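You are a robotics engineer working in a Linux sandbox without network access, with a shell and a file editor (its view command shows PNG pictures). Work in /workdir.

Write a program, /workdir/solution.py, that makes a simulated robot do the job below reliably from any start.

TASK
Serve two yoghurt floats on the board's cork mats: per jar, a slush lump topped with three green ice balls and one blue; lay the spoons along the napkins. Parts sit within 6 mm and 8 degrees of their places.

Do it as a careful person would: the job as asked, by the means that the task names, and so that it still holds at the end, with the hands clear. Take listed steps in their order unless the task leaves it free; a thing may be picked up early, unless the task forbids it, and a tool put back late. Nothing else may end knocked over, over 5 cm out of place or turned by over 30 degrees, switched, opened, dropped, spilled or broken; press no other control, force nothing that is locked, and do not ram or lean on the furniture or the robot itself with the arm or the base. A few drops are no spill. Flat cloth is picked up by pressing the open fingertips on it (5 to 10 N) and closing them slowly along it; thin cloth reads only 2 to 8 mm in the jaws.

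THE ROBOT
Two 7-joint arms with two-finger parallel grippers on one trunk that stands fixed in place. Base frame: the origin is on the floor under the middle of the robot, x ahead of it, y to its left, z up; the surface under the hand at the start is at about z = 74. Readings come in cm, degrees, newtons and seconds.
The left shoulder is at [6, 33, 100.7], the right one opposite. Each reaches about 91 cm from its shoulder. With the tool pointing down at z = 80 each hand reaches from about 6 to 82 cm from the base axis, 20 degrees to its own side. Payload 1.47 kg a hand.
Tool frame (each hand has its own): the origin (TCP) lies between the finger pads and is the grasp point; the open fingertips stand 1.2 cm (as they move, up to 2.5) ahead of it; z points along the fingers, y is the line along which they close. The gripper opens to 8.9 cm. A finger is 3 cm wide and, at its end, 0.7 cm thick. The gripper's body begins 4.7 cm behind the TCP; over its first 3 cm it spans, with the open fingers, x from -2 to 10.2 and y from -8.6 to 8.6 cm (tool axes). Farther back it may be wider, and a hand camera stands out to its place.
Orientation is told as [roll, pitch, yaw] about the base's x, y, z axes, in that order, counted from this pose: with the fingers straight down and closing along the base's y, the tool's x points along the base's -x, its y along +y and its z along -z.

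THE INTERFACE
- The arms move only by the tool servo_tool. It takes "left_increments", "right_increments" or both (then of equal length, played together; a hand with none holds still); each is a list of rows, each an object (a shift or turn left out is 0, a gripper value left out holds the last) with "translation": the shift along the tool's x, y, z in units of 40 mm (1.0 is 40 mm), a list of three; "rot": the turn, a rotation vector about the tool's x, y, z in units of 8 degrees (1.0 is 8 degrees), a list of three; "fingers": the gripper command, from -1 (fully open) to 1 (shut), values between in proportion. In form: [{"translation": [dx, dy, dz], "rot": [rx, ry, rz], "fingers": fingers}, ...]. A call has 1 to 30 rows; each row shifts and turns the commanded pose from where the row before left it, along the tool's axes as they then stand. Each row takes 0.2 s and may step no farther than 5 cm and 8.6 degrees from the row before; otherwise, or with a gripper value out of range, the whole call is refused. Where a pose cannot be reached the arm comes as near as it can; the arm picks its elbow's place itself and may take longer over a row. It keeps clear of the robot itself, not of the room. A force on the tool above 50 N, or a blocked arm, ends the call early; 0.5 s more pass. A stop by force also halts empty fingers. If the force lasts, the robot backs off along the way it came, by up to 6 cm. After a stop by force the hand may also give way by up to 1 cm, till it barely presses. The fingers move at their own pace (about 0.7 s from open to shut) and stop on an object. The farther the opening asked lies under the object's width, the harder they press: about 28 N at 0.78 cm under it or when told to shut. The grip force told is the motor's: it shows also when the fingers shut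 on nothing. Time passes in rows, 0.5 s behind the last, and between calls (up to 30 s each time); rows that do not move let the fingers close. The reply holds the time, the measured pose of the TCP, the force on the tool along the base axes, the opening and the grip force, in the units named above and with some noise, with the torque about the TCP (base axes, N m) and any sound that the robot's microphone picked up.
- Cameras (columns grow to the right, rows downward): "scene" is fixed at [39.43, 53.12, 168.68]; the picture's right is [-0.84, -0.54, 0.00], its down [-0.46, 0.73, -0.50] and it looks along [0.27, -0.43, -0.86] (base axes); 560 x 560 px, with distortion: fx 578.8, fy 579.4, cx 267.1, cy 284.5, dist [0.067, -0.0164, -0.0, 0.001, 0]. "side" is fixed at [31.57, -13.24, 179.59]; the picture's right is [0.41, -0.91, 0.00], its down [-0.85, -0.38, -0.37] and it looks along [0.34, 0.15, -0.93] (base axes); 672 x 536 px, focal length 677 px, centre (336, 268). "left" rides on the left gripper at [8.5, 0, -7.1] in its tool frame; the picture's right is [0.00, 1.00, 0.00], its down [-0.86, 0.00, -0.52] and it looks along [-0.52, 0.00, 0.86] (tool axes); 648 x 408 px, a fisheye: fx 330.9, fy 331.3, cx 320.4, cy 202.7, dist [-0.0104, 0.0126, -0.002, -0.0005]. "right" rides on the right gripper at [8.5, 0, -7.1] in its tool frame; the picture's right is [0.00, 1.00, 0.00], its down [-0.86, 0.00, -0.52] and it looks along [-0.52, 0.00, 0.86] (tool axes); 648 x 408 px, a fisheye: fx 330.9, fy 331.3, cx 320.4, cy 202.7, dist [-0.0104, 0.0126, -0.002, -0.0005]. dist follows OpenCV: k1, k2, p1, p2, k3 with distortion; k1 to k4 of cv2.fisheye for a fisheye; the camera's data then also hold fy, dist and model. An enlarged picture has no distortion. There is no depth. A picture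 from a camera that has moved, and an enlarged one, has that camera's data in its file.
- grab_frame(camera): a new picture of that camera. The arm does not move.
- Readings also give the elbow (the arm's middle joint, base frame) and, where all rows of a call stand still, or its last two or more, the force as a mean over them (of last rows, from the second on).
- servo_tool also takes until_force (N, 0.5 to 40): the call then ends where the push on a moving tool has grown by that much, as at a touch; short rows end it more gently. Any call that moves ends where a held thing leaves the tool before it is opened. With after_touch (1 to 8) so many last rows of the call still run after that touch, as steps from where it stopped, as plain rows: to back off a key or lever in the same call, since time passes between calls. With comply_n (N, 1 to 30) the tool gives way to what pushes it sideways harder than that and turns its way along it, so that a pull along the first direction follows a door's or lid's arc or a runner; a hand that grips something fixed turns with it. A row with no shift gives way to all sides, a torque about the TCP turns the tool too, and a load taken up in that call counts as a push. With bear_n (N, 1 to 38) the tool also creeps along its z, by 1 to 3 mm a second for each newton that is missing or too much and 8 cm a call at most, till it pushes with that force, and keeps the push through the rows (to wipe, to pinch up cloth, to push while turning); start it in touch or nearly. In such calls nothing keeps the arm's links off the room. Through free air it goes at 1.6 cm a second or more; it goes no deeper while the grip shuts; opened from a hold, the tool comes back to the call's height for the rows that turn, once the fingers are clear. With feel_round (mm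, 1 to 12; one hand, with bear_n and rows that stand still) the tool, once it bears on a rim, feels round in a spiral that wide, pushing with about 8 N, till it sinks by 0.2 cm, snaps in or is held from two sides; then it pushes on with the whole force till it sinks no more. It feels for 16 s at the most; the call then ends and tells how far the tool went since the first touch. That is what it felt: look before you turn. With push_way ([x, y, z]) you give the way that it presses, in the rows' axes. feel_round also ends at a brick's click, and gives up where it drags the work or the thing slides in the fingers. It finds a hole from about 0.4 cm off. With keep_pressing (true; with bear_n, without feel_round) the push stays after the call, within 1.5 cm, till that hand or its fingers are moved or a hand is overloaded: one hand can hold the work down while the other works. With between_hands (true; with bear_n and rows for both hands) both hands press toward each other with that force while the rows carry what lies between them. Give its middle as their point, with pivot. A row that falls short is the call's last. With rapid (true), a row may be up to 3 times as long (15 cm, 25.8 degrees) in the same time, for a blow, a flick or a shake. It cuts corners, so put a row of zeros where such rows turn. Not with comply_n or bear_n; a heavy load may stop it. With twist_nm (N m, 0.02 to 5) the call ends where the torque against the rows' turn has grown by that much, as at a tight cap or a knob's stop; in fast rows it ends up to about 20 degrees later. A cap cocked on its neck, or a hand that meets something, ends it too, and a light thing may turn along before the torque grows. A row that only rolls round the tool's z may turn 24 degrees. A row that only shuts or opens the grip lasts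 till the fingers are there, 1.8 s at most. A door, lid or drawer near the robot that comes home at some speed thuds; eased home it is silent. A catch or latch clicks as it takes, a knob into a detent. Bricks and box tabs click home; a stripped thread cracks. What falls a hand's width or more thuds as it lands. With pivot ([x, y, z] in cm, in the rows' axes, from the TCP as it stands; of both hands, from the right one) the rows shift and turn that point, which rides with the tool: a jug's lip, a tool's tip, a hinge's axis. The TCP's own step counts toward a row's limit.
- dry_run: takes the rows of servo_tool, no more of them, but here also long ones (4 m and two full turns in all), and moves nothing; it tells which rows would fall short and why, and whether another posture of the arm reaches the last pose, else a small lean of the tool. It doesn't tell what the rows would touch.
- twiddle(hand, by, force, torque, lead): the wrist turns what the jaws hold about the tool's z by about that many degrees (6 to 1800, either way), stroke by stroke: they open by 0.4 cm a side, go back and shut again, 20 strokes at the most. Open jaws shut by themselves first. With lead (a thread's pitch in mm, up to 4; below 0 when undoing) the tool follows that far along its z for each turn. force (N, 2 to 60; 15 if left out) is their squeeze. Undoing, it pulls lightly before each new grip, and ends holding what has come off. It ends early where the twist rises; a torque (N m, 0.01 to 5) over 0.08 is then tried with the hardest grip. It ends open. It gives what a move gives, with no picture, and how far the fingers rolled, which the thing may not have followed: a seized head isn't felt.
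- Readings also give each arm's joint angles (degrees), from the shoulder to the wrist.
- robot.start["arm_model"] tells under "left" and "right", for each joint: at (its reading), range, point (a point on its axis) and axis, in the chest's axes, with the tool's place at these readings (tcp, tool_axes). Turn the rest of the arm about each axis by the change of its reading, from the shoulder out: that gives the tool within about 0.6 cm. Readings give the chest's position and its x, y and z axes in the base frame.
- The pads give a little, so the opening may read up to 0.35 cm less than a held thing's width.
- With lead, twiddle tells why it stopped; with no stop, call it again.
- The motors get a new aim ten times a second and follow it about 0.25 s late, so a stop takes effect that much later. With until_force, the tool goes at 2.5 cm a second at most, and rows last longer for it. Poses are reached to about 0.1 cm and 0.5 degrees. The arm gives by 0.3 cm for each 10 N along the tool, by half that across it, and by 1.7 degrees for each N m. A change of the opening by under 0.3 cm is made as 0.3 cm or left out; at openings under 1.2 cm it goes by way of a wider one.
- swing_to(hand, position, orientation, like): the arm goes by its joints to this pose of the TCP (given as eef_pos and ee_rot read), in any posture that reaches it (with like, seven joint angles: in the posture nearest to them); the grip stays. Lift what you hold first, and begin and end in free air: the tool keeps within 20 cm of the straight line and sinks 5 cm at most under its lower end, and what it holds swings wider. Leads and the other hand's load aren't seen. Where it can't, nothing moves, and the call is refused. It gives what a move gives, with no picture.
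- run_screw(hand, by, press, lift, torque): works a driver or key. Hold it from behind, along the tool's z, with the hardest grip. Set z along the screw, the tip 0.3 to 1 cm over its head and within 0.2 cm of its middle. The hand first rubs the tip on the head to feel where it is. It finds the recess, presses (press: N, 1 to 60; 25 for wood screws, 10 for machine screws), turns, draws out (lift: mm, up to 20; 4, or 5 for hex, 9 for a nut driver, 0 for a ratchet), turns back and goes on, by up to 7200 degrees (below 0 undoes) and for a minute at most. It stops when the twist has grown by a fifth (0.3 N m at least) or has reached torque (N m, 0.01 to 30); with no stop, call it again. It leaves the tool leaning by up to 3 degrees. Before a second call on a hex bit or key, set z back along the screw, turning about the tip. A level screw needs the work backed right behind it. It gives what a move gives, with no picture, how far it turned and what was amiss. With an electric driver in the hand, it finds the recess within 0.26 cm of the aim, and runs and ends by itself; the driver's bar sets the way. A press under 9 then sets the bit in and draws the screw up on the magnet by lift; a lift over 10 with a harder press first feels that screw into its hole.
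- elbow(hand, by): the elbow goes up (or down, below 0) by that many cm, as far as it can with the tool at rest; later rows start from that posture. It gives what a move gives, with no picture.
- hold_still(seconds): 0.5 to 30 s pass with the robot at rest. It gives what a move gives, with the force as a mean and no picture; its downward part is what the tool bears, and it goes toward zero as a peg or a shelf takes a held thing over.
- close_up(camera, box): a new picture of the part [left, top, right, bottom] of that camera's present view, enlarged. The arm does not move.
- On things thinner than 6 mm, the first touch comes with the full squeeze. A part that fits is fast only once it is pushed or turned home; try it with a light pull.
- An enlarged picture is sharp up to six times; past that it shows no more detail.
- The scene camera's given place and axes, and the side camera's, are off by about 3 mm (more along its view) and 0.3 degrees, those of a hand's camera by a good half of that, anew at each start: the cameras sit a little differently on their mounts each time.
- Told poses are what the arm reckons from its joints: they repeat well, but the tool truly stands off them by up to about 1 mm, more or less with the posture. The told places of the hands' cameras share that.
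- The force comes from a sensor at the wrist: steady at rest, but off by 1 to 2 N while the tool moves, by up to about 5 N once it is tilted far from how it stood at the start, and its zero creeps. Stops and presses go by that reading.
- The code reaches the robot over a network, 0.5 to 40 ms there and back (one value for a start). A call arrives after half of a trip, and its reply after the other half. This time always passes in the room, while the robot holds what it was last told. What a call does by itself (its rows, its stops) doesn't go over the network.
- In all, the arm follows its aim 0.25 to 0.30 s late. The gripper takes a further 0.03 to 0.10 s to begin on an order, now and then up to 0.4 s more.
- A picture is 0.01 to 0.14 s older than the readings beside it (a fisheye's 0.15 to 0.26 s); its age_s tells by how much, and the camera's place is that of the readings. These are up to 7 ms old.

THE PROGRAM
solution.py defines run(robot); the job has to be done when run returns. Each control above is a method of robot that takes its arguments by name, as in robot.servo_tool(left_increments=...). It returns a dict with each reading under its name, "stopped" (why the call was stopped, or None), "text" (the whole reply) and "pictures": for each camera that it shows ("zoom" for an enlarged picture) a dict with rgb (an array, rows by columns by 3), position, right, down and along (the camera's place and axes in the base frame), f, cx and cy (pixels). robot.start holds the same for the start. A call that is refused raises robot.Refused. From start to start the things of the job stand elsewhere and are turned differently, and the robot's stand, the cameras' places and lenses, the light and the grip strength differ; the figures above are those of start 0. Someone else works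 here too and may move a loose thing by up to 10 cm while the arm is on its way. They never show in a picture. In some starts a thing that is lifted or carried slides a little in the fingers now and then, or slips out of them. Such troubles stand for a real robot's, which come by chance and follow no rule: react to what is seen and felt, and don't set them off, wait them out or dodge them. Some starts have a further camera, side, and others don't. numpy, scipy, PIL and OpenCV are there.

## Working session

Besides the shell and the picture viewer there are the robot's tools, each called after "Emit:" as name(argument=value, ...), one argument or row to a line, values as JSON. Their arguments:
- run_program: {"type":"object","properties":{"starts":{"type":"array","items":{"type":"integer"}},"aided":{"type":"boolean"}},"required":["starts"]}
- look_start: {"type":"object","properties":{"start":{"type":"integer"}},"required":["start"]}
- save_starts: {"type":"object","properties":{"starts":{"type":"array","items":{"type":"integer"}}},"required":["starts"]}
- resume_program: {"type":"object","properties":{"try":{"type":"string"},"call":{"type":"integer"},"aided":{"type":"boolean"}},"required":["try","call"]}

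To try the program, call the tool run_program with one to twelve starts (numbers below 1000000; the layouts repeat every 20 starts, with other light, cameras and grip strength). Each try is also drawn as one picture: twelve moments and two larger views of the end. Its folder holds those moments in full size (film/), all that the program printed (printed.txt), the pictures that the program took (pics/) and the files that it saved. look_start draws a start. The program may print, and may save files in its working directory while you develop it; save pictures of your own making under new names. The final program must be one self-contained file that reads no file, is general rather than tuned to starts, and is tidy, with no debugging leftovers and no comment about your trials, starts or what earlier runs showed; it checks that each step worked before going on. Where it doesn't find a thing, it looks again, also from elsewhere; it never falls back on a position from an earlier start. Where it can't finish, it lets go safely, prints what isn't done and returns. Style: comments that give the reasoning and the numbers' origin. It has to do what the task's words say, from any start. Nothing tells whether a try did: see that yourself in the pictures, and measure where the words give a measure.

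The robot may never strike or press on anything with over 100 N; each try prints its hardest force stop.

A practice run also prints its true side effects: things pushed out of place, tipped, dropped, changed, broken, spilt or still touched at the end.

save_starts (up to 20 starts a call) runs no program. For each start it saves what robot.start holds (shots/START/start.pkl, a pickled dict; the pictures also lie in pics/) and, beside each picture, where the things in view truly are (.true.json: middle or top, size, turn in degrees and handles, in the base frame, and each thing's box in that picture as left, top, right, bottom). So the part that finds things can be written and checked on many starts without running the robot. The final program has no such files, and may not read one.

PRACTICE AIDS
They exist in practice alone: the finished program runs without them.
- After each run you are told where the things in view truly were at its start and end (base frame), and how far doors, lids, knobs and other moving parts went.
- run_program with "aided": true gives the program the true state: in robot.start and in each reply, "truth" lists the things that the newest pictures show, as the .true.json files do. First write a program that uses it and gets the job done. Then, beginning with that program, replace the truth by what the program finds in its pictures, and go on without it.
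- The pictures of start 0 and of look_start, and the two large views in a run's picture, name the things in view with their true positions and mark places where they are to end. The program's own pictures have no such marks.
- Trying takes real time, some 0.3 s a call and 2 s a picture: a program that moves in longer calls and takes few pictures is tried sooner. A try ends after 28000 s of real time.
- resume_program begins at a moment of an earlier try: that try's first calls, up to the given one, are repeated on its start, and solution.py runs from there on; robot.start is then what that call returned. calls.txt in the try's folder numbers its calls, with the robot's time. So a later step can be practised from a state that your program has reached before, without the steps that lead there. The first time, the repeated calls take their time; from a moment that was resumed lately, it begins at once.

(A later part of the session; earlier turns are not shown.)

```bash
cd /workdir; cat src/c_view.py src/d_find.py
```

```text
# ---------------------------------------------------------------------------------------------
# Pictures.  Colours are log ratios to green, less those of the table, which takes the camera's
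# cast out.  Measured so (red, blue): green ball (-.03, -.43), blue ball (-.20, .08), yoghurt and
# slush (.17, -.25), spoon handle (.28, -.38), board (.41, -.30), paper (.12, -.10).

CAMERA = np.array([8.5, 0.0, -7.1])       # a hand camera's place in the tool frame
LAMPS = unit(210.0)                       # the room is lit from behind the robot's right shoulder
CELL = 0.25                               # side of a cell of the maps of the table
MAP_X, MAP_Y = np.meshgrid(np.arange(18.0, 100.0, CELL), np.arange(-70.0, 70.0, CELL),
                           indexing="ij")


def level(z):
    """The maps' cells as points at the height z."""
    return np.stack([MAP_X, MAP_Y, np.full_like(MAP_X, z)], -1)


def cells(points):
    """Map indices of points."""
    index = np.rint((points[..., :2] - [MAP_X[0, 0], MAP_Y[0, 0]]) / CELL).astype(int)
    index = np.clip(index, 0, np.array(MAP_X.shape) - 1)
    return index[..., 0], index[..., 1]


class View:
    """One picture of a hand camera, with the parts that the gripper covers marked as unseen."""

    def __init__(self, picture, pose, gap):
        self.picture, self.pose, self.gap = picture, pose, gap
        self.axes = np.array([picture["right"], picture["down"], picture["along"]])
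        self.eye = np.array(picture["position"], float)
        self.rgb = cv2.GaussianBlur(np.asarray(picture["rgb"], np.float32), (0, 0), 0.7)
        self.chroma = np.log(self.rgb[..., ::2] + 8.0) - np.log(self.rgb[..., 1:2] + 8.0)
        self.maps = {"light": self.rgb.mean(2) / 150.0,        # the table reads about 150
                     "burnt": np.float32(self.rgb.max(2) > 248)}
        rows, columns = np.indices(self.rgb.shape[:2])
        # The fisheye's corners are black and the gripper's body fills the lowest rows.
        self.seen = ((np.hypot(columns - picture["cx"], rows - picture["cy"]) < 335)
                     & (rows < 385)).astype(np.uint8)

    def calibrate(self, shift, cast):
        """Apply the camera's true place on its mount and the table's colour as it sees it."""
        self.eye = self.picture["position"] + tool_axes(self.pose) @ shift
        red, blue = np.moveaxis(self.chroma - np.float32(cast), 2, 0)
        light = self.maps["light"]
        faded = 0.2 * np.clip((self.rgb[..., 2] - 205.0) / 50.0, 0.0, 1.0)    # blue clips first
        self.maps.update(red=red, green=-red - blue, blue=blue - red + faded, cream=red - blue,
                         tan=(red - blue) * light, tint=np.hypot(red, blue),
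                         slush=red - blue + 0.4 * light, steel=red - blue - 0.5 * light,
                         line=cv2.morphologyEx(light, cv2.MORPH_BLACKHAT, np.ones((7, 7))))
        for part in gripper(self.gap)[:8]:
            self.hide(self.pose[:3] + part @ tool_axes(self.pose).T)
        return self

    def project(self, points):
        """Pixel indices of points, by the fisheye model."""
        p = self.picture
        q = (points - self.eye) @ self.axes.T
        off = np.hypot(q[..., 0], q[..., 1]) + 1e-9
        angle = np.minimum(np.arctan2(off, q[..., 2]), 1.5)
        scale = angle * np.polyval([*p["dist"][::-1], 1.0], angle ** 2) / off
        pixels = q[..., :2] * scale[..., None] * [p["f"], p["fy"]] + [p["cx"], p["cy"]]
        return (pixels - 0.5).astype(np.float32)

    def hide(self, points):
        """Mark what lies behind a convex cloud of points as unseen."""
        hull = cv2.convexHull(np.rint(self.project(points)).astype(np.int32))
        cv2.fillConvexPoly(self.seen, hull, 0)
        cv2.polylines(self.seen, [hull], True, 0, 6)

    def sample(self, feature, points):
        """The feature at a 2-D array of points, and which of them are seen."""
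        pixels = self.project(points)
        values = cv2.remap(self.maps[feature], pixels, None, cv2.INTER_LINEAR,
                           borderMode=cv2.BORDER_REPLICATE)
        return values, cv2.remap(self.seen, pixels, None, cv2.INTER_NEAREST) > 0


def top_view(views, feature, z):
    """The feature on the level z as a map, mostly from the steepest views; 0 where unseen."""
    points = level(z)
    total, weights = 0.0, 1e-9
    for view in views:
        values, seen = view.sample(feature, points)
        weight = seen * ((view.eye[2] - z) / np.linalg.norm(points - view.eye, axis=-1)) ** 10
        weight *= 1.0 - 0.99 * view.sample("burnt", points)[0]
        total, weights = total + weight * values, weights + weight
    return np.float32(total / weights)


def matches(image, area, pattern, size, floor, spacing, yaws=(0.0,)):
    """Where in the area a map is higher within a pattern than on each of its sides, as (x, y, yaw),
    the best first.  pattern(u, v) gives the inner region and the sides, out to size."""
    x, y = np.meshgrid(*[np.arange(-size, size + CELL / 2, CELL)] * 2, indexing="ij")
    scores = []
    for c, s, _ in unit(np.asarray(yaws)):
        within, *sides = (np.float32(region / region.sum())
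                          for region in pattern(c * x + s * y, c * y - s * x))
        scores.append(np.min([cv2.filter2D(image, -1, within - side) for side in sides], 0))
    best, turn = np.max(scores, 0) * area, np.argmax(scores, 0)
    found = []
    while best.max() > floor and len(found) < 16:
        at = np.unravel_index(best.argmax(), best.shape)
        found.append((MAP_X[at], MAP_Y[at], yaws[turn[at]]))
        best[np.hypot(MAP_X - MAP_X[at], MAP_Y - MAP_Y[at]) < spacing] = 0.0
    return found


# ---------------------------------------------------------------------------------------------
# Fitting an outline to the edges in one or more views.

@dataclass
class Edge:
    """A chain of points with the feature higher on its left, as the camera sees it."""
    points: np.ndarray
    feature: str
    step: float               # a step in the feature that is clearly this edge
    rough: float = 0.04       # how far the true edge may wander from the chain
    form: str = "step"        # or "either" side higher, or a thin dark "line"


@dataclass
class Fit:
    place: np.ndarray
    agree: float              # share of the seen outline that has an edge where it should
    weakest: float            # the same for its worst edge, low also if that is hardly seen
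    cover: float              # share of the outline that is seen, in the best view


def profiles(view, outline, place, offsets):
    """For each piece of the outline: edge strength across it, the blur of that, whether it is
    seen, how each number of the place moves it, and which edge it belongs to."""
    edges = outline(view, place)
    nudged = [outline(view, place + nudge) for nudge in 0.01 * np.eye(len(place))]
    pitch = offsets[1] - offsets[0]
    for k, edge in enumerate(edges):
        middles = (edge.points[1:] + edge.points[:-1]) / 2
        rays = middles - view.eye
        across = np.cross(rays, np.diff(edge.points, axis=0))
        across /= np.linalg.norm(across, axis=1, keepdims=True)
        values, seen = view.sample(edge.feature,
                                   middles[:, None] + offsets[:, None] * across[:, None])
        blur = np.hypot(edge.rough, np.linalg.norm(rays, axis=1).mean() / view.picture["f"])
        width = blur / pitch
        order = 2 if edge.form == "line" else 1
        slope = ndimage.gaussian_filter1d(values, width, order=order, mode="nearest")
        # Scaled so that a sharp step, or a line as wide as the blur, reads its own height.
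        strength = 2.5 * (-width) ** order * slope / edge.step
        if edge.form == "either":
            strength = np.abs(strength)
        moves = np.array([other[k].points - edge.points for other in nudged]) / 0.01
        levers = np.einsum("pnc,nc->np", (moves[:, 1:] + moves[:, :-1]) / 2, across)
        yield (strength * seen, np.full(len(rays), blur), seen[:, len(offsets) // 2], levers,
               np.full(len(rays), k))


def fit(views, outline, guess, search, doubt):
    """The place near guess at which outline(view, place) lies on edges.  Each number is first
    searched within +-search, then all are refined, held to the guess within about doubt."""
    guess, search, doubt = (np.asarray(a, float) for a in (guess, search, doubt))
    place, pitch = guess.copy(), 0.04
    for stage in range(4):
        reach = 0.6 if stage else 0.6 + 1.5 * search[:3].max()
        offsets = pitch * np.arange(-int(reach / pitch), int(reach / pitch) + 1)
        parts = [[np.concatenate(a) for a in zip(*profiles(view, outline, place, offsets))]
                 for view in views]
        cover = max(part[2].mean() for part in parts)
        strength, blur, seen, levers, owner = (np.concatenate(a) for a in zip(*parts))
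        if seen.sum() < 6:
            return Fit(guess, 0.0, 0.0, 0.0)
        if stage == 0:
            votes = ndimage.uniform_filter1d(np.tanh(np.maximum(strength, -0.2)), 3)
            trials = np.array(list(itertools.product(
                *[np.linspace(-s, s, 17) if s else [0.0] for s in search])), np.float32)
            index = np.rint((trials @ np.float32(levers.T) - offsets[0]) / pitch).astype(int)
            totals = votes[np.arange(len(votes)), index.clip(0, len(offsets) - 1)].sum(1)
            place += trials[totals.argmax()]
            continue
        strength, blur, levers = strength[seen], blur[seen], levers[seen]
        near = strength * (np.abs(offsets) < (4.0 - 0.6 * stage) * blur[:, None])
        peak = near[:, 1:-1].argmax(1) + 1
        low, top, high = (strength[np.arange(len(peak)), peak + k] for k in (-1, 0, 1))
        between = np.clip((high - low) / np.maximum(4 * top - 2 * low - 2 * high, 1e-6), -1, 1)
        errors, change = offsets[peak] + pitch * between, np.zeros(len(place))
        for _ in range(5):
            misfit = (errors - levers @ change) / blur
            weight = np.clip(top, 0.0, 1.0) ** 2 / blur ** 2 / (1.0 + misfit ** 2) ** 2
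            change = np.linalg.solve(levers.T * weight @ levers + np.diag(doubt ** -2.0),
                                     levers.T * weight @ errors + (guess - place) / doubt ** 2)
        place += change
    good = (top > 0.5) & (np.abs(misfit) < 1.5)
    shares = np.bincount(owner[seen], good, owner.max() + 1) / np.maximum(
        np.bincount(owner, seen), 0.4 * np.bincount(owner))
    return Fit(place, good.mean(), shares.min(), cover)


def chain(a, b, step=0.3):
    return np.linspace(a, b, 2 + int(np.linalg.norm(np.subtract(b, a)) / step))


def loop(box, step=0.3):
    """A level box's outline, anticlockwise from above."""
    corners = [(box[i], box[j], 0.0) for i, j in ((0, 2), (1, 2), (1, 3), (0, 3), (0, 2))]
    return np.vstack([chain(a, b, step)[:-1] for a, b in zip(corners, corners[1:])]
                     + corners[:1])


CIRCLE = unit(np.linspace(0.0, 360.0, 61))


def silhouette(view, middle, radius, half, rounding, axis=UP):
    """The outline of a drum whose lower and upper edge are rounded by the two radii given; that
    of a ball if all sizes are equal."""
    ray = middle - view.eye
    distance = np.linalg.norm(ray)
    side = np.cross(ray, view.axes[1])
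    side /= np.linalg.norm(side)
    lean = radius / distance
    around = unit(np.linspace(0.0, 360.0, 241))[:, :2] @ [side, np.cross(side, ray / distance)]
    normals = around * np.sqrt(1 - lean ** 2) - lean * ray / distance
    along = normals @ axis[:, None]
    outward, rounding = normals - along * axis, np.where(along < 0.0, *rounding)
    points = (middle + (radius - rounding) * outward / np.linalg.norm(outward, axis=1, keepdims=True)
              + rounding * normals + (half - rounding) * np.tanh(8.0 * along) * axis)
    length = np.r_[0.0, np.linalg.norm(np.diff(points @ view.axes[:2].T, axis=0), axis=1).cumsum()]
    return np.column_stack([np.interp(np.linspace(0.0, length[-1], len(CIRCLE)), length, column)
                            for column in points.T])


def finger_outline(view, shift):
    """The edges of the fully open pads as they seem to stand if the camera is off its told place
    by shift.  That is some 0.15 cm on each axis, as much as a ball has to spare in a jar."""
    inner, outer, end, side = 4.465, 5.24, 1.075, 1.48
    pieces = (((-side, inner, end - 2.6), (-side, inner, end - 0.15)),
              ((0.15 - side, inner, end), (1.2, inner, end)),
              ((side, inner + 0.25, end), (side, inner + 0.6, end)),
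              ((side, outer, end - 0.2), (side, outer, end - 2.2)))
    chains = [np.linspace(a, b, 13) for a, b in pieces]
    chains += [points[::-1] * [1.0, -1.0, 1.0] for points in chains]
    return [Edge(view.pose[:3] + (points - shift) @ tool_axes(view.pose).T, "light", 0.3, 0.02)
            for points in chains]


def table_cast(views):
    """The table's colour in a camera: it fills most of the working area."""
    points = level(TABLE)[48:240:4, 80:-80:4]
    colours = []
    for view in views:
        columns, rows = np.rint(view.project(points.reshape(-1, 3))).astype(int).T
        above_fingers = (rows >= 0) & (rows < 240) & (columns > 40) & (columns < 600)
        at = rows[above_fingers], columns[above_fingers]
        colours.append(view.chroma[at][view.maps["burnt"][at] == 0])
    colours = np.concatenate(colours)
    cast = np.median(colours, 0)
    for _ in range(3):
        cast = np.median(colours[np.linalg.norm(colours - cast, axis=1) < 0.07], 0)
    return cast


# ---------------------------------------------------------------------------------------------
# Finding the things: a coarse match on a top view gives candidates, and one counts only if its
# whole outline then fits the pictures at a height where such a thing can lie.

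def outline_of(kind):
    """The function that gives a thing's edges, for a view and a place.  Balls and lumps have no
    yaw; their fourth number is by how much they look larger than they usually do."""
    def ball(view, place):
        size, step = 1.15 + place[3], 0.2 if kind == "green" else 0.12
        return [Edge(silhouette(view, place[:3], size, size, (size, size)), kind, step, 0.03)]

    def lump(view, place):
        points = silhouette(view, place[:3], 2.55 + place[3], HALF[kind] + place[3], (0.9, 0.9))
        return [Edge(points, "slush", 0.25, 0.08)]

    def jar(view, place):
        rim = place[:3] + RIM * CIRCLE + [0.0, 0.0, HALF[kind] - 0.1]
        return [Edge(rim, "light", 0.12, 0.1, "line")]

    def spoon(view, place):
        u0, u1, v0, v1 = BOWL
        bowl = CIRCLE[::2] * [u1, (v1 - v0) / 2, 0.0] + [0.0, (v0 + v1) / 2, 0.1]
        return [Edge(to_room(place, loop(HANDLE, 0.2) + [0.0, 0.0, 0.2]), "tan", 0.1, 0.06),
                Edge(to_room(place, bowl), "steel", 0.2, 0.06, "either")]

    def board(view, place):
        cork = [MAT_RADIUS * CIRCLE + [u, 0.0, 0.0] for u in MATS]
        return ([Edge(to_room(place, loop(box)), "light", 0.5) for box in NAPKINS]
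                + [Edge(to_room(place, mat), "tan", 0.2, 0.15) for mat in cork])

    def rest(view, place):
        return [Edge(to_room(place, loop(REST)), "red", 0.2, 0.15)]

    def card(view, place):
        top = 6.0 * np.array([np.tan(np.radians(CARD_LEAN)), 0.0, 1.0])
        left, right = np.array([[0.0, CARD_HALF, 0.0], [0.0, -CARD_HALF, 0.0]])
        return [Edge(to_room(place, chain(a, b, 0.5)), "light", 0.15, 0.15)
                for a, b in ((left + top, left), (left, right), (right, right + top))]

    return dict(jar=jar, lump=lump, spoon=spoon, board=board, rest=rest, card=card).get(kind, ball)


def nearest(views, place, count):
    """The views that show a place from nearest, of those that show it at all."""
    around = place[:3] + 2.0 * CIRCLE[None, ::10]
    showing = [view for view in views if view.sample("light", around)[1].mean() > 0.3]
    return sorted(showing, key=lambda view: np.linalg.norm(view.eye - place[:3]))[:count]


def looks_like(view, kind, place):
    """Whether the colour within a fitted outline is that of the kind."""
    middle, radius = {"jar": (-1.0, 2.0), "lump": (0.5, 1.6)}.get(kind, (0.0, 0.8))
    points = np.linspace(0.2, 1.0, 4)[:, None, None] * radius * CIRCLE[::4] + [0.0, 0.0, middle]
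    if kind == "spoon":
        points = chain((0.0, -6.0, 0.4), (0.0, 1.0, 0.4))[None]

    def colour(feature):
        values, seen = view.sample(feature, to_room(place, points))
        return np.median(values[seen]) if seen.any() else np.nan

    # The dish and the board are darker than any of them, unless the hand is near and shades them.
    if not colour("light") > np.interp(view.eye[2] - place[2], (12.0, 30.0), (0.2, 0.55)):
        return False
    if kind in BALLS:
        return colour(kind) > (0.25 if kind == "green" else 0.12)
    if kind == "spoon":
        return colour("cream") > 0.35 and colour("green") > -0.05
    creamy = colour("cream") > 0.28 and colour("red") < 0.27 and colour("green") < 0.22
    return creamy or colour("burnt") > 0.5


def refit(views, kind, guess, search=0.6, expected=True):
    """The fit of a thing that lies about at the guess, or None if it is not there.  Where none is
    expected, each of its edges has to show, unless nearly all of the outline does."""
    spoon = kind == "spoon"
    guess = np.r_[guess[:3], guess[3] if spoon else 0.0]
    found = fit(views, outline_of(kind), guess, (search, search, 0.0, 5.0 * spoon),
                (1.0, 1.0, 0.5, 10.0) if spoon else (1.0, 1.0, 0.2, 0.04))
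    enough = 0.4 if kind in BALLS else 0.55       # the balls' colours tell much by themselves
    shown = found.agree if expected or found.agree > 0.7 else found.weakest
    if shown < enough or found.cover < 0.5 or abs(found.place[2] - guess[2]) > 2.0:
        return None
    # A jar that is expected may be full already, so its colour tells nothing.
    return found if expected and kind == "jar" or looks_like(views[-1], kind, found.place) else None


def upside_down(view, spoon):
    """Whether a spoon that is seen from above shows its back.  That mirrors the room's lamps half
    a radius from the bowl's middle toward them; the hollow side does so as far the other way."""
    disc = np.linspace(0.1, 0.9, 9)[:, None, None] * CIRCLE[1:]
    u0, u1, v0, v1 = BOWL
    points = disc * [u1, (v1 - v0) / 2, 0.0] + [0.0, (v0 + v1) / 2, 0.0]
    light = view.sample("light", to_room(spoon, points))[0]
    glint = np.maximum(light - np.median(light), 0.0) ** 2
    return (glint * (disc @ axes_of(spoon) @ LAMPS - 0.1)).sum() > 0.0


def bowl_edges(view, spoon):
    """How sharply a spoon's bowl shows at the weaker of its sides, and between them.  An edge
    reads 0.05 or more; bare ground and soft shadows read 0.02 at most."""
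    us, vs = np.arange(-1.5, 1.6, 0.1), np.arange(4.7, 5.8, 0.2)
    points = to_room(spoon, np.stack(np.broadcast_arrays(us, vs[:, None], 0.1), -1))
    light, cream = (view.sample(feature, points)[0] for feature in ("light", "cream"))
    bends = np.median(np.abs(np.diff([np.log(light + 0.05), cream], 2)).sum(0), 0)
    return min(bends[:5].max(), bends[-5:].max()), bends[5:-5].max()


def sight_put(view, kind, guess):
    """The jar or spoon that was put at the guess, as a view from above shows it, or None.  A
    spoon that fell before may have been taken end for end, on its edge or upside down."""
    found = refit([view], kind, guess, 1.0 if kind == "jar" else 1.6)
    if found is None or kind == "jar":
        return found and Thing(kind, found.place)
    place = found.place
    if max(bowl_edges(view, place)) < 0.035:
        place = np.r_[to_room(place, [0.0, 2.0 * MID_HANDLE, 0.0]), place[3] + 180.0]
    sides, between = bowl_edges(view, place)
    on_edge = sides < 0.035 and between > 0.1
    return Thing(kind, place, tilt=90.0 if on_edge else 180.0 * upside_down(view, place))


def ring(inner, outer):
    return lambda u, v: (np.hypot(u, v) >= inner) & (np.hypot(u, v) <= outer)


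def candidates(views, kind, area, floor):
    """Rough places where a thing of the kind may lie, at about the height of that floor."""
    def blobs(feature, z, top, radius, least):
        image = np.clip(top_view(views, feature, z) / top, 0.0, 1.0)
        within, around = ring(0.0, 0.85 * radius), ring(radius + 0.4, radius + 1.0)
        found = matches(image, area, lambda u, v: (within(u, v), around(u, v)), radius + 1.0, least,
                        1.6 * radius)
        return [np.array([x, y, z, 0.0]) for x, y, _ in found]

    z = floor + HALF[kind]
    if kind in BALLS:
        return blobs(kind, z, 0.35 if kind == "green" else 0.22, RADIUS[kind], 0.25)
    if kind == "lump":
        return blobs("slush", z + 0.4, 0.9, RADIUS[kind], 0.15)
    if kind == "jar":
        image = np.clip(top_view(views, "line", z + HALF[kind]) / 0.2, 0.0, 1.0)
        on, inner, outer = ring(3.0, 3.4), ring(2.3, 2.7), ring(3.7, 4.1)
        found = matches(image, area, lambda u, v: (on(u, v), inner(u, v), outer(u, v)), 4.25, 0.1, 2.0)
        return [np.array([x, y, z, 0.0]) for x, y, _ in found]

    def handle(u, v):
        return [outside((middle - 0.3, middle + 0.3, -4.4, 4.4), u, v) < 0.0
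                for middle in (0.0, -1.0, 1.0)]

    guesses = []
    for z in (z + 1.6, z):    # on its rest or on the board, or fallen on the table
        found = matches(top_view(views, "tan", z), area, handle, 4.75, 0.04, 2.5, np.arange(0, 180, 6.0))
        guesses += [np.r_[[x, y, z] - MID_HANDLE * unit(yaw + end + 90.0), yaw + end]
                    for x, y, yaw in found for end in (0.0, 180.0)]
    return guesses


def find(views, kind, area, floor=TABLE, known=()):
    """The places of all things of a kind that the views show, the clearest first.  The views are
    tried singly, as the two cameras disagree by up to 0.4 cm from afar."""
    fits = []
    for n, guess in enumerate([*known, *candidates(views, kind, area, floor)]):
        for farther, view in enumerate(nearest(views, guess, 3)):
            found = refit([view], kind, guess, 1.0, n < len(known))
            if found:         # a slanting view also fits at a wrong height, so it counts less
                fits.append((found.agree + 0.3 * found.weakest - 0.2 * farther, found))
                break
    things = []
    for _, found in sorted(fits, key=lambda item: -item[0]):
        grip = to_room(found.place, [0.0, MID_HANDLE * (kind == "spoon"), 0.0])
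        if all(other.beside(grip) > (2.0 if kind == "spoon" else 0.5) for other in things):
            things.append(Thing(kind, found.place))
    return [thing.place for thing in things]


def find_sunk_lump(view, jar, before):
    """The lump in a jar that is seen from above, in a list; empty if it has none.  It is as cream
    as the yoghurt, but casts a shadow on that.  It may lie flat, lean on the glass or stand on
    its edge.  Then its top is told from its underside by the rounder corners, once: a stroke
    does not turn it round from how it stood before."""
    def fit_at(tilt, yaw):
        def outline(view, place):
            axis = cos * UP + sin * unit(place[3])
            return [Edge(silhouette(view, place[:3], 2.5, 1.33, LUMP_EDGES, axis), "light", 0.1, 0.07)]

        sin, cos = np.sin(np.radians(tilt)), np.cos(np.radians(tilt))
        z = jar[2] + LUMP_IN_JAR + (RADIUS["lump"] - HALF["lump"]) * bool(tilt)
        found = fit([view], outline, np.r_[jar[:2], z, yaw], (1.3, 1.3, 0.0, 0.0),
                    (2.0, 2.0, 0.05, 10.0))
        return found.agree - 0.1 * bool(tilt), Thing("lump", found.place, True, tilt)

    fits = [fit_at(0.0, 0.0)]
    if fits[0][0] < 0.8:
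        yaws = before.place[3] + np.arange(-75.0, 76.0, 15.0) if before and before.tilt else HEADINGS
        fits += itertools.starmap(fit_at, itertools.product((45.0, 57.0, 68.0, 90.0, 95.0), yaws))
    agree, lump = max(fits, key=lambda found: found[0])
    find_sunk_lump.last = agree, lump
    return [lump] if agree > 0.65 else []


def slide_of(view, kind, middle):
    """How far a ball or lump that was taken at the tool-frame point middle has slid toward the
    fingertips; None if it is gone.  One view can't tell which way it slid, as the outline is too
    lumpy to give its distance, so that is taken to be downward."""
    def in_room(place):
        return np.r_[view.pose[:3] + tool_axes(view.pose) @ place[:3], place[3]]

    found = fit([view], lambda view, place: outline_of(kind)(view, in_room(place)), np.r_[middle, 0.0],
                (0.0, 0.0, 1.0, 0.15), (0.02, 0.05, 1.0, 0.1))
    slide_of.last = found
    if found.agree > 0.35 and looks_like(view, kind, in_room(found.place)):
        return found.place[2] - middle[2]
    return None


def fit_board(views, guess, search):
    return fit(views, outline_of("board"), guess, (search, search, 0.0, 4.0 * search),
               (1.0, 1.0, 0.01, 5.0))


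def find_board(views, area, yaws):
    """The board is the one large reddish thing.  Turned half round it would still have its
    napkins and one mat in place, so several candidates are compared."""
    def pattern(u, v):
        edge = outside(BOARD, u, v)
        paper = np.min([outside(box, u, v) for box in NAPKINS], 0) < 0.0
        return (edge < 0.0) & ~paper, paper | ((edge > 0.0) & (edge < 1.0))

    image = np.clip((top_view(views, "red", BOARD_TOP) - 0.12) / 0.2, 0.0, 1.0)
    guesses = []
    for x, y, yaw in matches(image, area, pattern, 18.5, 0.2, 5.0, yaws)[:3]:
        guess = np.array([x, y, BOARD_TOP, yaw])
        between_napkins = np.mean(NAPKINS, 0)[:2].mean()
        guesses += [guess, np.r_[to_room(guess, [2 * between_napkins, 0.0, 0.0]), yaw + 180.0]]
    fits = [fit_board(views, guess, 1.5) for guess in guesses
            if np.abs(wrap(guess[3] - yaws)).min() < 10.0]
    best = max(fits, key=lambda found: found.agree, default=None)
    return best.place if best and best.agree > 0.45 else None     # jars may cover both mats


def find_rest(views, area, yaw):
    """Off the board, the rest is the only wooden thing that large.  It is all but square, so its
    yaw has to be known roughly."""
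    def pattern(u, v):
        edge = outside(REST, u, v)
        return edge < 0.0, (edge > 0.5) & (edge < 1.5)

    image = np.clip((top_view(views, "red", REST_TOP) - 0.12) / 0.2, 0.0, 1.0)
    for x, y, turn in matches(image, area, pattern, 8.0, 0.5, 5.0, yaw + np.arange(-42, 43, 6.0))[:3]:
        guess = np.array([x, y, REST_TOP, turn])
        found = fit(nearest(views, guess, 2), outline_of("rest"), guess, (0.8, 0.8, 0.0, 6.0),
                    (1.0, 1.0, 0.01, 5.0))
        if found.agree > 0.5:
            return found.place
    return None


def find_card(views, area):
    """The card is the only pale thing that wide; it faces the robot."""
    def pattern(u, v):
        edge = outside((0.0, 3.0, -CARD_HALF, CARD_HALF), u, v)
        return edge < 0.0, (edge > 0.0) & (edge < 2.0) & (u < 3.0)

    image = np.clip(top_view(views, "cream", TABLE) / 0.15, 0.0, 1.0)
    for x, y, yaw in matches(image, area, pattern, 23.5, 0.3, 5.0, np.arange(-30, 31, 3.0))[:3]:
        found = fit(views, outline_of("card"), [x, y, TABLE, yaw], (1.0, 1.5, 0.0, 2.0),
                    (1.0, 1.0, 0.01, 3.0))
        if found.agree > 0.4:
            return found.place
    return None


def hide_card(view, card):
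    """The card shows balls and jars too.  It is hidden strip by strip, as the fisheye bends it."""
    if card is not None:
        top = CARD_HEIGHT * np.array([np.tan(np.radians(CARD_LEAN)), 0.0, 1.0])
        for v in np.arange(-CARD_HALF, CARD_HALF, 3.0):
            sides = [chain((0.0, side, 0.0), top + (0.0, side, 0.0), 4.0) for side in (v, v + 3.0)]
            view.hide(to_room(card, np.vstack(sides)))


def bare_table(views):
    """The cells that show nothing but the table, and the table's whole top."""
    light = top_view(views, "light", TABLE)
    bare = (top_view(views, "tint", TABLE) < 0.085) & (light > 0.65 * np.median(light))
    labels = ndimage.label(ndimage.binary_opening(bare, iterations=4))[0]
    largest = labels == np.bincount(labels[labels > 0], minlength=1).argmax()
    top = np.zeros(bare.shape, np.uint8)
    cv2.fillConvexPoly(top, cv2.convexHull(cv2.findNonZero(np.uint8(largest))), 1)
    return bare, ndimage.binary_erosion(top, iterations=4)
```

```bash
cd /workdir; cat src/e_plan.py
```

```text
# ---------------------------------------------------------------------------------------------
# What stands on the table, and the choice of hand, hold and way.

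ABOVE_RIM = 0.2               # the fingers don't fit into a jar with a load: they stop this high


@dataclass
class Jaws:
    """Openings for one kind of thing.  Ice and slush dent when they are squeezed by more than
    about 0.2 cm, however little force the motor tells, so they are held by opening, not by force."""
    wide: float               # on the way down to it
    asked: float              # to hold it
    holding: tuple            # what the opening reads with it in the grip
    loose: float              # to let it go


JAWS = {"jar": Jaws(OPEN, 0.0, (6.7, 8.6), OPEN), "lump": Jaws(6.6, 4.52, (4.6, 5.2), 6.6),
        "green": Jaws(4.0, 2.25, (2.0, 2.6), 3.0), "spoon": Jaws(2.6, 0.0, (0.5, 1.4), 2.2)}
JAWS["blue"] = JAWS["green"]


@dataclass
class Goal:
    place: np.ndarray
    jar: Thing = None         # the jar that the thing goes into, if any


@dataclass
class Hold:
    """How the hand stands to a thing."""
    middle: np.ndarray        # the thing's middle in the tool frame
    heading: float            # for a spoon, counted from the spoon's yaw
    tilt: float
    roll: float
    cost: float
    family: tuple             # a thing taken by one hold can be put down by any of its family


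def holds(kind):
    """The holds for a kind of thing.  Tilting adds reach, about 4 cm for each 10 degrees."""
    end = tip(np.mean(JAWS[kind].holding))
    found = []

    def add(on_thing, in_tool, headings, tilt, roll, cost, family):
        axes = tool_axes([0.0, 0.0, 0.0, headings[0], tilt, roll])
        middle = np.array(in_tool) - np.array(on_thing) @ axes
        found.extend(Hold(middle, heading, tilt, roll, cost, family) for heading in headings)

    for tilt in np.arange(-24.0, 49.0, 8.0) if kind == "spoon" else np.arange(0.0, 41.0, 8.0):
        sin, cos = np.sin(np.radians(tilt)), np.cos(np.radians(tilt))
        cost = (tilt / 24.0) ** 2
        if kind == "jar":
            # As near the belly as the rim allows: there is room for 5.55 cm behind the tips.
            below_rim = min(5.1, (5.55 - 3.33 * sin) / cos)
            add((0, 0, HALF[kind] - below_rim), (0, 0, end), HEADINGS, tilt, 0.0, 2 * cost, tilt)
        elif kind == "lump":
            # By its upper half, so that it hangs well into the jar's mouth before it is let go.
            add((0, 0, 0.5 * PAD * sin - 0.1), (0, 0, end), HEADINGS, tilt, 0.0, 2 * cost, tilt)
        elif kind in BALLS:
            # The pads' lowest corners go 0.95 below its middle, or less if it lies in a hollow.
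            for low, extra in ((0.95, 0.0), (0.55, 1.5)):
                depth = min(0.8, (low - PAD * (1.0 - sin) * sin) / cos)
                if depth > 0.3:
                    add((0, 0, 0), (-PAD * sin, 0, end - depth), HEADINGS, tilt, 0.0,
                        cost + extra, None)
        else:
            # By the handle, the pads' lowest corners 0.2 above its underside.  Beside a jar the
            # gripper is too wide, so it has to stand or lean toward one end of the spoon.
            for v, heading, roll in itertools.product(GRIPS, (90.0, 270.0), np.arange(-10.0, 11.0, 5.0)):
                add((0, v, PAD * abs(sin) - 0.3 + 0.01 * abs(roll)), (0, 0, end), [heading], tilt,
                    roll, 0.5 * cost + 0.15 * abs(roll) + 0.3 * abs(v - MID_HANDLE),
                    (v, heading, tilt, roll))
    return found


class Room:
    """What is known to stand on the table."""

    def __init__(self):
        self.things = []
        self.board = self.rest = self.card = None
        self.area = None          # the map's cells in which things can lie
        self.clutter = np.full(MAP_X.shape, 99.0)         # each cell's distance from other things
        self.blur = 0.0           # of the poses' scores, so that what failed is tried otherwise
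        self.chance = np.random.default_rng(0)

    def loose(self, kind):
        return [thing for thing in self.things if thing.kind == kind and not thing.served]

    def map_clutter(self, bare):
        """Whatever is neither bare table nor known is the dish or the mould."""
        taken = ~bare & self.area & (over_box(self.board, BOARD, level(TABLE)) > 1.5)
        if self.rest is not None:
            taken &= over_box(self.rest, REST, level(TABLE)) > 1.0
        for thing in self.things:
            # Seen from the side, a thing also hides some of the table beside it.
            distance = thing.beside(level(TABLE)) - {"jar": 3.5, "lump": 1.5}.get(thing.kind, 1.0)
            if thing.kind == "jar" or taken[(distance > 0.0) & (distance < 0.8)].mean() < 0.5:
                taken &= distance > 0.0
        taken = ndimage.binary_opening(ndimage.binary_closing(taken, iterations=4), np.ones((6, 6)))
        taken = ndimage.binary_closing(taken, iterations=9)       # across a spoon that lies on it
        self.clutter = CELL * (ndimage.distance_transform_edt(~taken) - 1.0)

    def ground(self, points):
        """The height of the table under the point(s), or of the flat thing that stands there."""
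        z = np.where(self.clutter[cells(points)] < 0.0, LOW_TOP, TABLE)
        tops = [(self.board, BOARD, BOARD_TOP), (self.rest, REST, REST_TOP)]
        for place, box, top in tops + [(self.rest, fork, SADDLE) for fork in FORKS]:
            if place is not None:
                z = np.where(over_box(place, box, points) < 0.0, top, z)
        return z

    def resting(self, kind, place):
        """The place with the height that a thing has when it lies there."""
        floor = self.ground(place[:3])
        if kind == "spoon":       # it bridges the highest ground before and behind its grip
            vs = np.arange(HANDLE[2], BOWL[3], 0.3)
            z, behind = self.ground(to_room(place, np.outer(vs, [0.0, 1.0, 0.0]))), vs < MID_HANDLE
            share = (MID_HANDLE - vs[behind, None]) / (vs[~behind] - vs[behind, None])
            floor = ((1.0 - share) * z[behind, None] + share * z[~behind]).max()
        elif floor == BOARD_TOP:
            from_mat = min(apart(to_own(self.board, place[:3]), (u, 0.0)) for u in MATS)
            floor = floor - MAT_DEPTH * (from_mat < MAT_RADIUS - (1.15 if kind in BALLS else 2.65))
        elif floor == LOW_TOP:    # on the dish's floor or in one of the mould's hollows
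            floor = TABLE + 0.45 * (kind != "jar")
        return np.r_[place[:2], floor + HALF[kind], place[3]]

    def clearance(self, points, skip=()):
        """The distance of each point from all but the things to skip, among them TABLE.
        Heights are known better than outlines, so room above a flat thing counts five times."""
        def over(top):
            return 5.0 * (points[..., 2] - top)

        room = over(-np.inf if TABLE in skip else TABLE)
        room = np.minimum(room, corner(self.clutter[cells(points)], over(LOW_TOP)))
        if self.board is not None:
            room = np.minimum(room, corner(over_box(self.board, BOARD, points), over(BOARD_TOP)))
        low, high = points.reshape(-1, 3).min(0) - 12.0, points.reshape(-1, 3).max(0) + 12.0

        def near(place):
            return (low < place[:3]).all() and (place[:3] < high).all()

        if self.rest is not None and near(self.rest):
            u, v, _ = np.moveaxis(to_own(self.rest, points), -1, 0)
            forks = np.min([outside(fork, u, v) for fork in FORKS], 0)
            room = np.minimum(room, corner(outside(REST, u, v), over(REST_TOP)))
            room = np.minimum(room, corner(forks, over(FORK_TOP)))
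        if self.card is not None:
            u, v, z = np.moveaxis(to_own(self.card, points), -1, 0)
            lean = np.radians(CARD_LEAN)
            before = corner(z * np.sin(lean) - u * np.cos(lean), np.abs(v) - CARD_HALF)
            room = np.minimum(room, corner(before, z - CARD_HEIGHT))
        for thing in self.things:
            if thing not in skip and near(thing.place):
                above = points[..., 2] - thing.place[2] - HALF[thing.kind]
                room = np.minimum(room, corner(thing.beside(points), 2.0 * above))
        return room

    def room_at(self, poses, cloud, skip=()):
        """The least clearance of a cloud of tool-frame points at each pose."""
        return self.clearance(carried(poses, cloud), skip).min(1)


def pose_for(arm, kind, hold, goal, middle=None):
    """The pose in which the hand takes or lets go a thing at the goal."""
    heading = hold.heading + (goal.place[3] if kind == "spoon" else 0.0)
    bearing = arm.bearing(goal.place)
    pose = pose_with(goal.place[:3], hold.middle if middle is None else middle,
                     bearing + wrap(heading - bearing), hold.tilt, hold.roll)
    if goal.jar is not None:
        corner_of_pad = tool_axes(pose) @ [-PAD, 0.0, tip(JAWS[kind].asked)]
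        pose[2] = goal.jar.place[2] + HALF["jar"] + ABOVE_RIM - corner_of_pad[2]
    return pose


def rate(room, arm, poses, cloud, skip=()):
    """How well each pose suits the arm: 0 at best, -inf if it is out of reach or has no room.
    All obstacles stand on the table, so the way straight down to a free pose is free."""
    slack = np.minimum(arm.slack(poses), arm.slack([raised(pose) for pose in poses]))
    clear = np.zeros(len(poses))
    if (slack > 0.0).any():
        clear[slack > 0.0] = room.room_at(poses[slack > 0.0], cloud, skip)
    twist = np.abs(poses[:, 3] - arm.bearing(poses))
    # A nearer look may yet shift a place by 0.4 cm, so less room than that costs dear.
    score = -(2.0 * np.maximum(1.5 - clear, 0.0) ** 2 + 0.5 * np.maximum(2.0 - slack, 0.0)
              + 20.0 * np.maximum(0.55 - np.minimum(clear, slack), 0.0) + (twist / 150.0) ** 2)
    return np.where(clear > 0.15, room.chance.normal(score, room.blur), -np.inf)


def ranked(room, arm, thing, goal, choices, middle=None):
    """The best (score, hold) of each family for the thing at the goal."""
    jaws = JAWS[thing.kind]
    skip = [thing] + [other for other in room.things if goal.jar and other.served]
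    poses = np.array([pose_for(arm, thing.kind, hold, goal, middle) for hold in choices])
    cloud = np.vstack(gripper(jaws.wide) + gripper(np.mean(jaws.holding))[0:8:4])
    give = 0.1 if middle is None else 0.3         # the fingertips may just touch down beside it
    scores = rate(room, arm, shifted(poses, give * UP), cloud, skip)
    best = {}
    for score, hold in zip(scores - [hold.cost for hold in choices], choices):
        if score > best.get(hold.family, (-np.inf,))[0]:
            best[hold.family] = score, hold
    return best


@dataclass
class Plan:
    score: float
    arm: Arm
    thing: Thing
    hold: Hold
    goal: Goal


def plan_move(room, arms, things, goal):
    """The best way to bring one of the things to the goal.  If no hand can do it well in one go,
    the plan ends at a free spot of the table from which it can be taken anew."""
    kind = things[0].kind
    choices = holds(kind)

    def options(thing, at):
        return [ranked(room, arm, thing, at, choices) for arm in arms]

    def join(thing, first, last, at):
        plans = [Plan(score + put[family][0], arm, thing, hold, at)
                 for arm, take, put in zip(arms, first, last)
                 for family, (score, hold) in take.items() if family in put]
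        return max(plans, key=lambda plan: plan.score, default=Plan(-np.inf, None, thing, None, at))

    takes = {thing: options(thing, Goal(thing.place)) for thing in things}
    puts = options(things[0], goal)
    best = max((join(thing, takes[thing], puts, goal) for thing in things),
               key=lambda plan: plan.score)
    detour = 8.0              # what a second handling costs, in the units of the scores
    if best.score < -detour:
        thing = max(things, key=lambda thing: max(
            [score for take in takes[thing] for score, _ in take.values()], default=-np.inf))
        for spot in itertools.islice(free_spots(room, thing), 60 if kind == "spoon" else 8):
            there = options(thing, spot)
            first = join(thing, takes[thing], there, spot)
            first.score += join(thing, there, puts, goal).score - detour
            best = max(best, first, key=lambda plan: plan.score)
    return best if np.isfinite(best.score) else None


def free_spots(room, thing):
    """Bare spots where both hands reach, on which the thing can be set down for a moment."""
    points = np.array(list(itertools.product(np.arange(32.0, 70.0, 3.0), np.arange(-24.0, 25.0, 3.0),
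                                             [TABLE])))
    spare = room.clearance(points, (TABLE, thing)) - RADIUS[thing.kind]
    spare[~room.area[cells(points)]] = 0.0
    merit = np.minimum(spare, 3.5) - 0.05 * np.hypot(points[:, 0] - 45.0, 2.0 * points[:, 1])
    for k in np.argsort(-merit):
        if spare[k] > 1.0:
            for yaw in np.arange(0.0, 360.0, 30.0) if thing.kind == "spoon" else [0.0]:
                yield Goal(np.r_[points[k, :2], TABLE + HALF[thing.kind], yaw])


def plan_pass(room, arms, spoon, place, spare):
    """Each hand's hold and pose for passing a spoon from one to the other just above a place of
    the table, or None.  They lean 45 degrees to their own sides, which is as far as they can so
    low, and so the spoon ends rolled by a quarter turn."""
    if abs(unit(place[3])[0]) > 0.6 or place[2] > TABLE + 1.0:
        return None           # only beside a spoon that points about ahead do the arms keep apart
    cloud, found = np.vstack(gripper(JAWS["green"].wide)), []
    for arm, v in zip(arms, GRIPS[[-1, 0]]):
        options = []
        for hold in holds("spoon"):
            if hold.family[0] == v and not (hold.tilt or hold.roll):
                upright = pose_for(arm, "spoon", hold, Goal(place))
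                roll = -45.0 * SIDE[arm.hand] * np.sign(unit(upright[3])[0])
                pose = pose_with(place[:3] + 2.5 * UP, hold.middle, upright[3], 0.0, roll)
                poses = np.array([upright, pose, drawn_back(pose, 10.0)])
                options.append((rate(room, arm, poses, cloud, [spoon]).min(), hold, pose))
        score, *best = max(options, key=lambda option: option[0])
        if score < spare - 4.0:
            return None
        found.append(best)
    return found


def shifts_within(most, step):
    """A grid of level shifts of at most that length."""
    line = np.arange(-most, most + step / 2, step)
    grid = np.array(list(itertools.product(line, line, [0.0])))
    return grid[np.linalg.norm(grid, axis=1) <= most]


def distances(points, place):
    return np.linalg.norm(points[..., :2] - place[:2], axis=-1)


def drop_point(goal, balls):
    """The goal moved by a little, so that a ball falling there passes the rim and the other
    balls by as much as it can: a graze would send it across the jar."""
    points, radius = goal.place[:3] + shifts_within(0.6, 0.02), RADIUS["green"]
    spare = [MOUTH - 0.1 - radius - distances(points, goal.jar.place)]
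    spare += [distances(points, ball.place) - 2.0 * radius for ball in balls]
    best = np.argmax(np.min(spare, 0).clip(max=0.3) - 0.1 * distances(points, goal.place))
    return Goal(np.r_[points[best], goal.place[3]], goal.jar)


def useful_shifts(jar, targets):
    """Shifts that bring the things in a jar nearer to their targets, as (thing, shift), the best
    first.  Balls go round the axis, all the same way, as far as the glass and the others allow."""
    axis, found = jar.place, []
    turns = [direction(axis, thing.place) - direction(axis, target)
             for thing, target in targets.items()]
    common = direction(np.zeros(2), unit(np.array(turns)).sum(0))
    for (thing, target), most in itertools.product(targets.items(), (0.8, 0.5, 0.3)):
        shifts = shifts_within(most, 0.05)
        points, radius = thing.place[:3] + shifts, apart(target, axis)
        turn = common + wrap(direction(axis, points) - direction(axis, target) - common)
        error = (distances(points, axis) - radius) ** 2 + (radius * np.radians(turn)) ** 2
        length = np.linalg.norm(shifts, axis=1)
        free = (length > 0.12) & (distances(points, axis) < max(AT_WALL, apart(thing.place, axis)) + 0.03)
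        for other, part in itertools.product(targets.keys() - {thing}, (0.5, 1.0)):
            touching = min(2.0 * RADIUS[thing.kind], apart(thing.place, other.place))
            free &= distances(thing.place[:3] + part * shifts, other.place) > touching - 0.01
        gain = (error[length.argmin()] - error) * free
        if gain.max() > 0.03:
            found.append((gain.max(), thing, shifts[gain.argmax()]))
    return [(thing, shift) for _, thing, shift in sorted(found, key=lambda item: -item[0])]


def touches(rolls):
    """The ways in which the shut fingertips can rest on a thing, as columns: heading from the
    bearing, tilt, roll, the touching point's x and y in the tool frame, and how far beside the
    thing's top that is.  Leaning fingers touch with their lowest edge; on a ball also with
    their end face, and then the last number is NaN."""
    found = []
    for turn, tilt, roll in itertools.product(np.arange(-135.0, 136.0, 15.0), np.arange(-16.0, 33.0, 8.0),
                                              np.arange(-24.0, 25.0, 8.0)):
        xs, ys = (-1.2, -0.6, 0.0, 0.6, 1.2), (-0.3, 0.0, 0.3)
        found += itertools.product([turn], [tilt], [roll], [-PAD * np.sign(tilt)] if tilt else xs,
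                                   [0.7 * np.sign(roll)] if roll else ys, [0.0] if rolls else (0.0, 0.5, 1.0))
        if rolls and 0.0 < np.hypot(tilt, roll) < 26.0:
            found += itertools.product([turn], [tilt], [roll], xs, ys, [np.nan])
    return np.array(found).T


def plan_stroke(arm, jar, thing, others, by):
    """First and last pose of a stroke that shifts a thing within a jar, with the shut fingertips
    resting on it; None if the fingers don't fit.  A lump is dragged along, while a ball rolls
    and so goes half as far as the fingers."""
    rolls = thing.kind in BALLS
    turn, tilt, roll, x, y, back = touches(rolls)
    heading, flat, back = arm.bearing(jar.place) + turn, np.isnan(back), np.nan_to_num(back)
    normal = np.where(flat[:, None], -tool_axes(pose_with(0.0, UP, heading, tilt, roll))[..., 2], UP)
    rolled = rolls * (normal[:, 2:] * by - np.outer(normal @ by, UP))
    touch = thing.place[:3] + HALF[thing.kind] * normal - rolled / 2 - back[:, None] * unit(heading)
    first = pose_with(touch, np.c_[x, y, np.full_like(x, tip(0.0))], heading, tilt, roll)
    last = first + np.c_[by + rolled, np.zeros_like(rolled)]
    sideways = np.abs(unit(heading + 90.0) @ by)
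    cost = (0.2 * np.abs(x) + (1.0 + flat) * (tilt ** 2 + 2.0 * roll ** 2) / 400.0
            + np.abs(heading - arm.aim[3]) / 180.0
            + back * (0.3 + sideways)             # a drag beside its middle would turn the lump
            + rolls * 2.0 * np.maximum(np.abs(y) + sideways / 2 - 0.4, 0.0))
    slack = np.minimum(arm.slack(first), arm.slack(shifted(last, 5.0 * UP)))
    cost += 0.5 * np.maximum(1.5 - slack, 0.0)
    order = np.flatnonzero((slack > 0.0) & (back * thing.tilt == 0.0))      # a crest is narrow
    order = order[cost[order].argsort()]
    cloud = np.vstack([gripper(0.0)[k] for k in (0, 1, 2, 4, 5, 6)])
    for part in np.array_split(order, 6):         # the cheapest first: this takes long
        points = np.hstack([carried(first[part], cloud), carried(last[part], cloud)])
        inside = points[..., 2] < jar.place[2] + HALF["jar"] + 0.5
        spare = MOUTH - (distances(points, jar.place) * inside).max(1)
        for ball in others:
            gap = np.linalg.norm(points - ball.place[:3], axis=2).min(1) - RADIUS[ball.kind]
            spare = np.minimum(spare, 2.0 * gap)
        if (spare > 0.15).any():
            best = part[np.argmax(5.0 * np.minimum(spare, 0.45) - cost[part] - 99.0 * (spare <= 0.15))]
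            return first[best], last[best]
    return None


def plan_righting(arm, jar, lump):
    """The same for a lump that does not lie flat.  Its crest is drawn toward its underside as far
    as the fingers can go, and downward once it leans: the glass then levers its foot out."""
    leaning = lump.tilt < 90.0
    way = unit(direction(jar.place, lump.place) if leaning else lump.place[3] + 180.0)
    crest = (lump.place[:3] + RADIUS["lump"] * UP
             + way * np.interp(lump.tilt, (45.0, 68.0, 90.0), (0.8, 0.15, -0.4)))
    under_crest = Thing("lump", crest - HALF["lump"] * UP, tilt=lump.tilt)
    tries = (plan_stroke(arm, jar, under_crest, (), length * (way - 0.3 * leaning * UP))
             for length in np.arange(2.8, 0.3, -0.3))
    return next(filter(None, tries), None)


def route(room, arm, goal, cloud, heights, tilts, skip=()):
    """Waypoints to a pose: up, across and down, as low and as straight as there is room for, and
    on the way tilted by no more than the first of the tilts that the arm's reach allows."""
    start = arm.aim
    across = unit(direction(start, goal) + 90.0)
    ends = itertools.product(*[sorted({max(height, pose[2]) for height in heights})
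                               for pose in (start, goal)])
    ways = sorted(itertools.product(tilts, ends, (0.0, -8.0, 8.0, -15.0, 15.0, -24.0, 24.0),
                                    (0.75, 0.5, 0.25)),
                  key=lambda way: (way[0], 0.7 * way[1][0] + 0.3 * way[1][1] + 0.12 * abs(way[2])))
    best = -np.inf, None
    for tilt, (leaving, arriving), aside, part in ways:
        first, last = raised(start, leaving), raised(goal, arriving)
        straight = first + part * (last - first)
        middle = np.minimum(shifted(straight, aside * across), [999.0, 999.0, leaving, 999.0, tilt, 999.0])
        bent = np.abs(middle - straight).max() > 1.0
        poses = np.vstack([np.linspace(a, b, 3 + int(np.abs(b - a).max() / 2.0))
                           for a, b in ((first, middle), (middle, last))])
        room_left = room.room_at(poses, cloud, skip)
        # Where the way begins or ends in a tight place, it need not be roomier than that.
        margin = min(room_left.min() - min(1.5, room_left[0], room_left[-1]) + 0.2,
                     arm.slack(poses).min() + 0.8,
                     middle[0] - min(24.0, first[0], last[0]) + 0.1)      # nearer is the robot's own
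        if margin > best[0]:
            best = margin, [first, middle, last, goal] if bent else [first, last, goal]
        if margin > 0.0:
            break
    return best[1]
```

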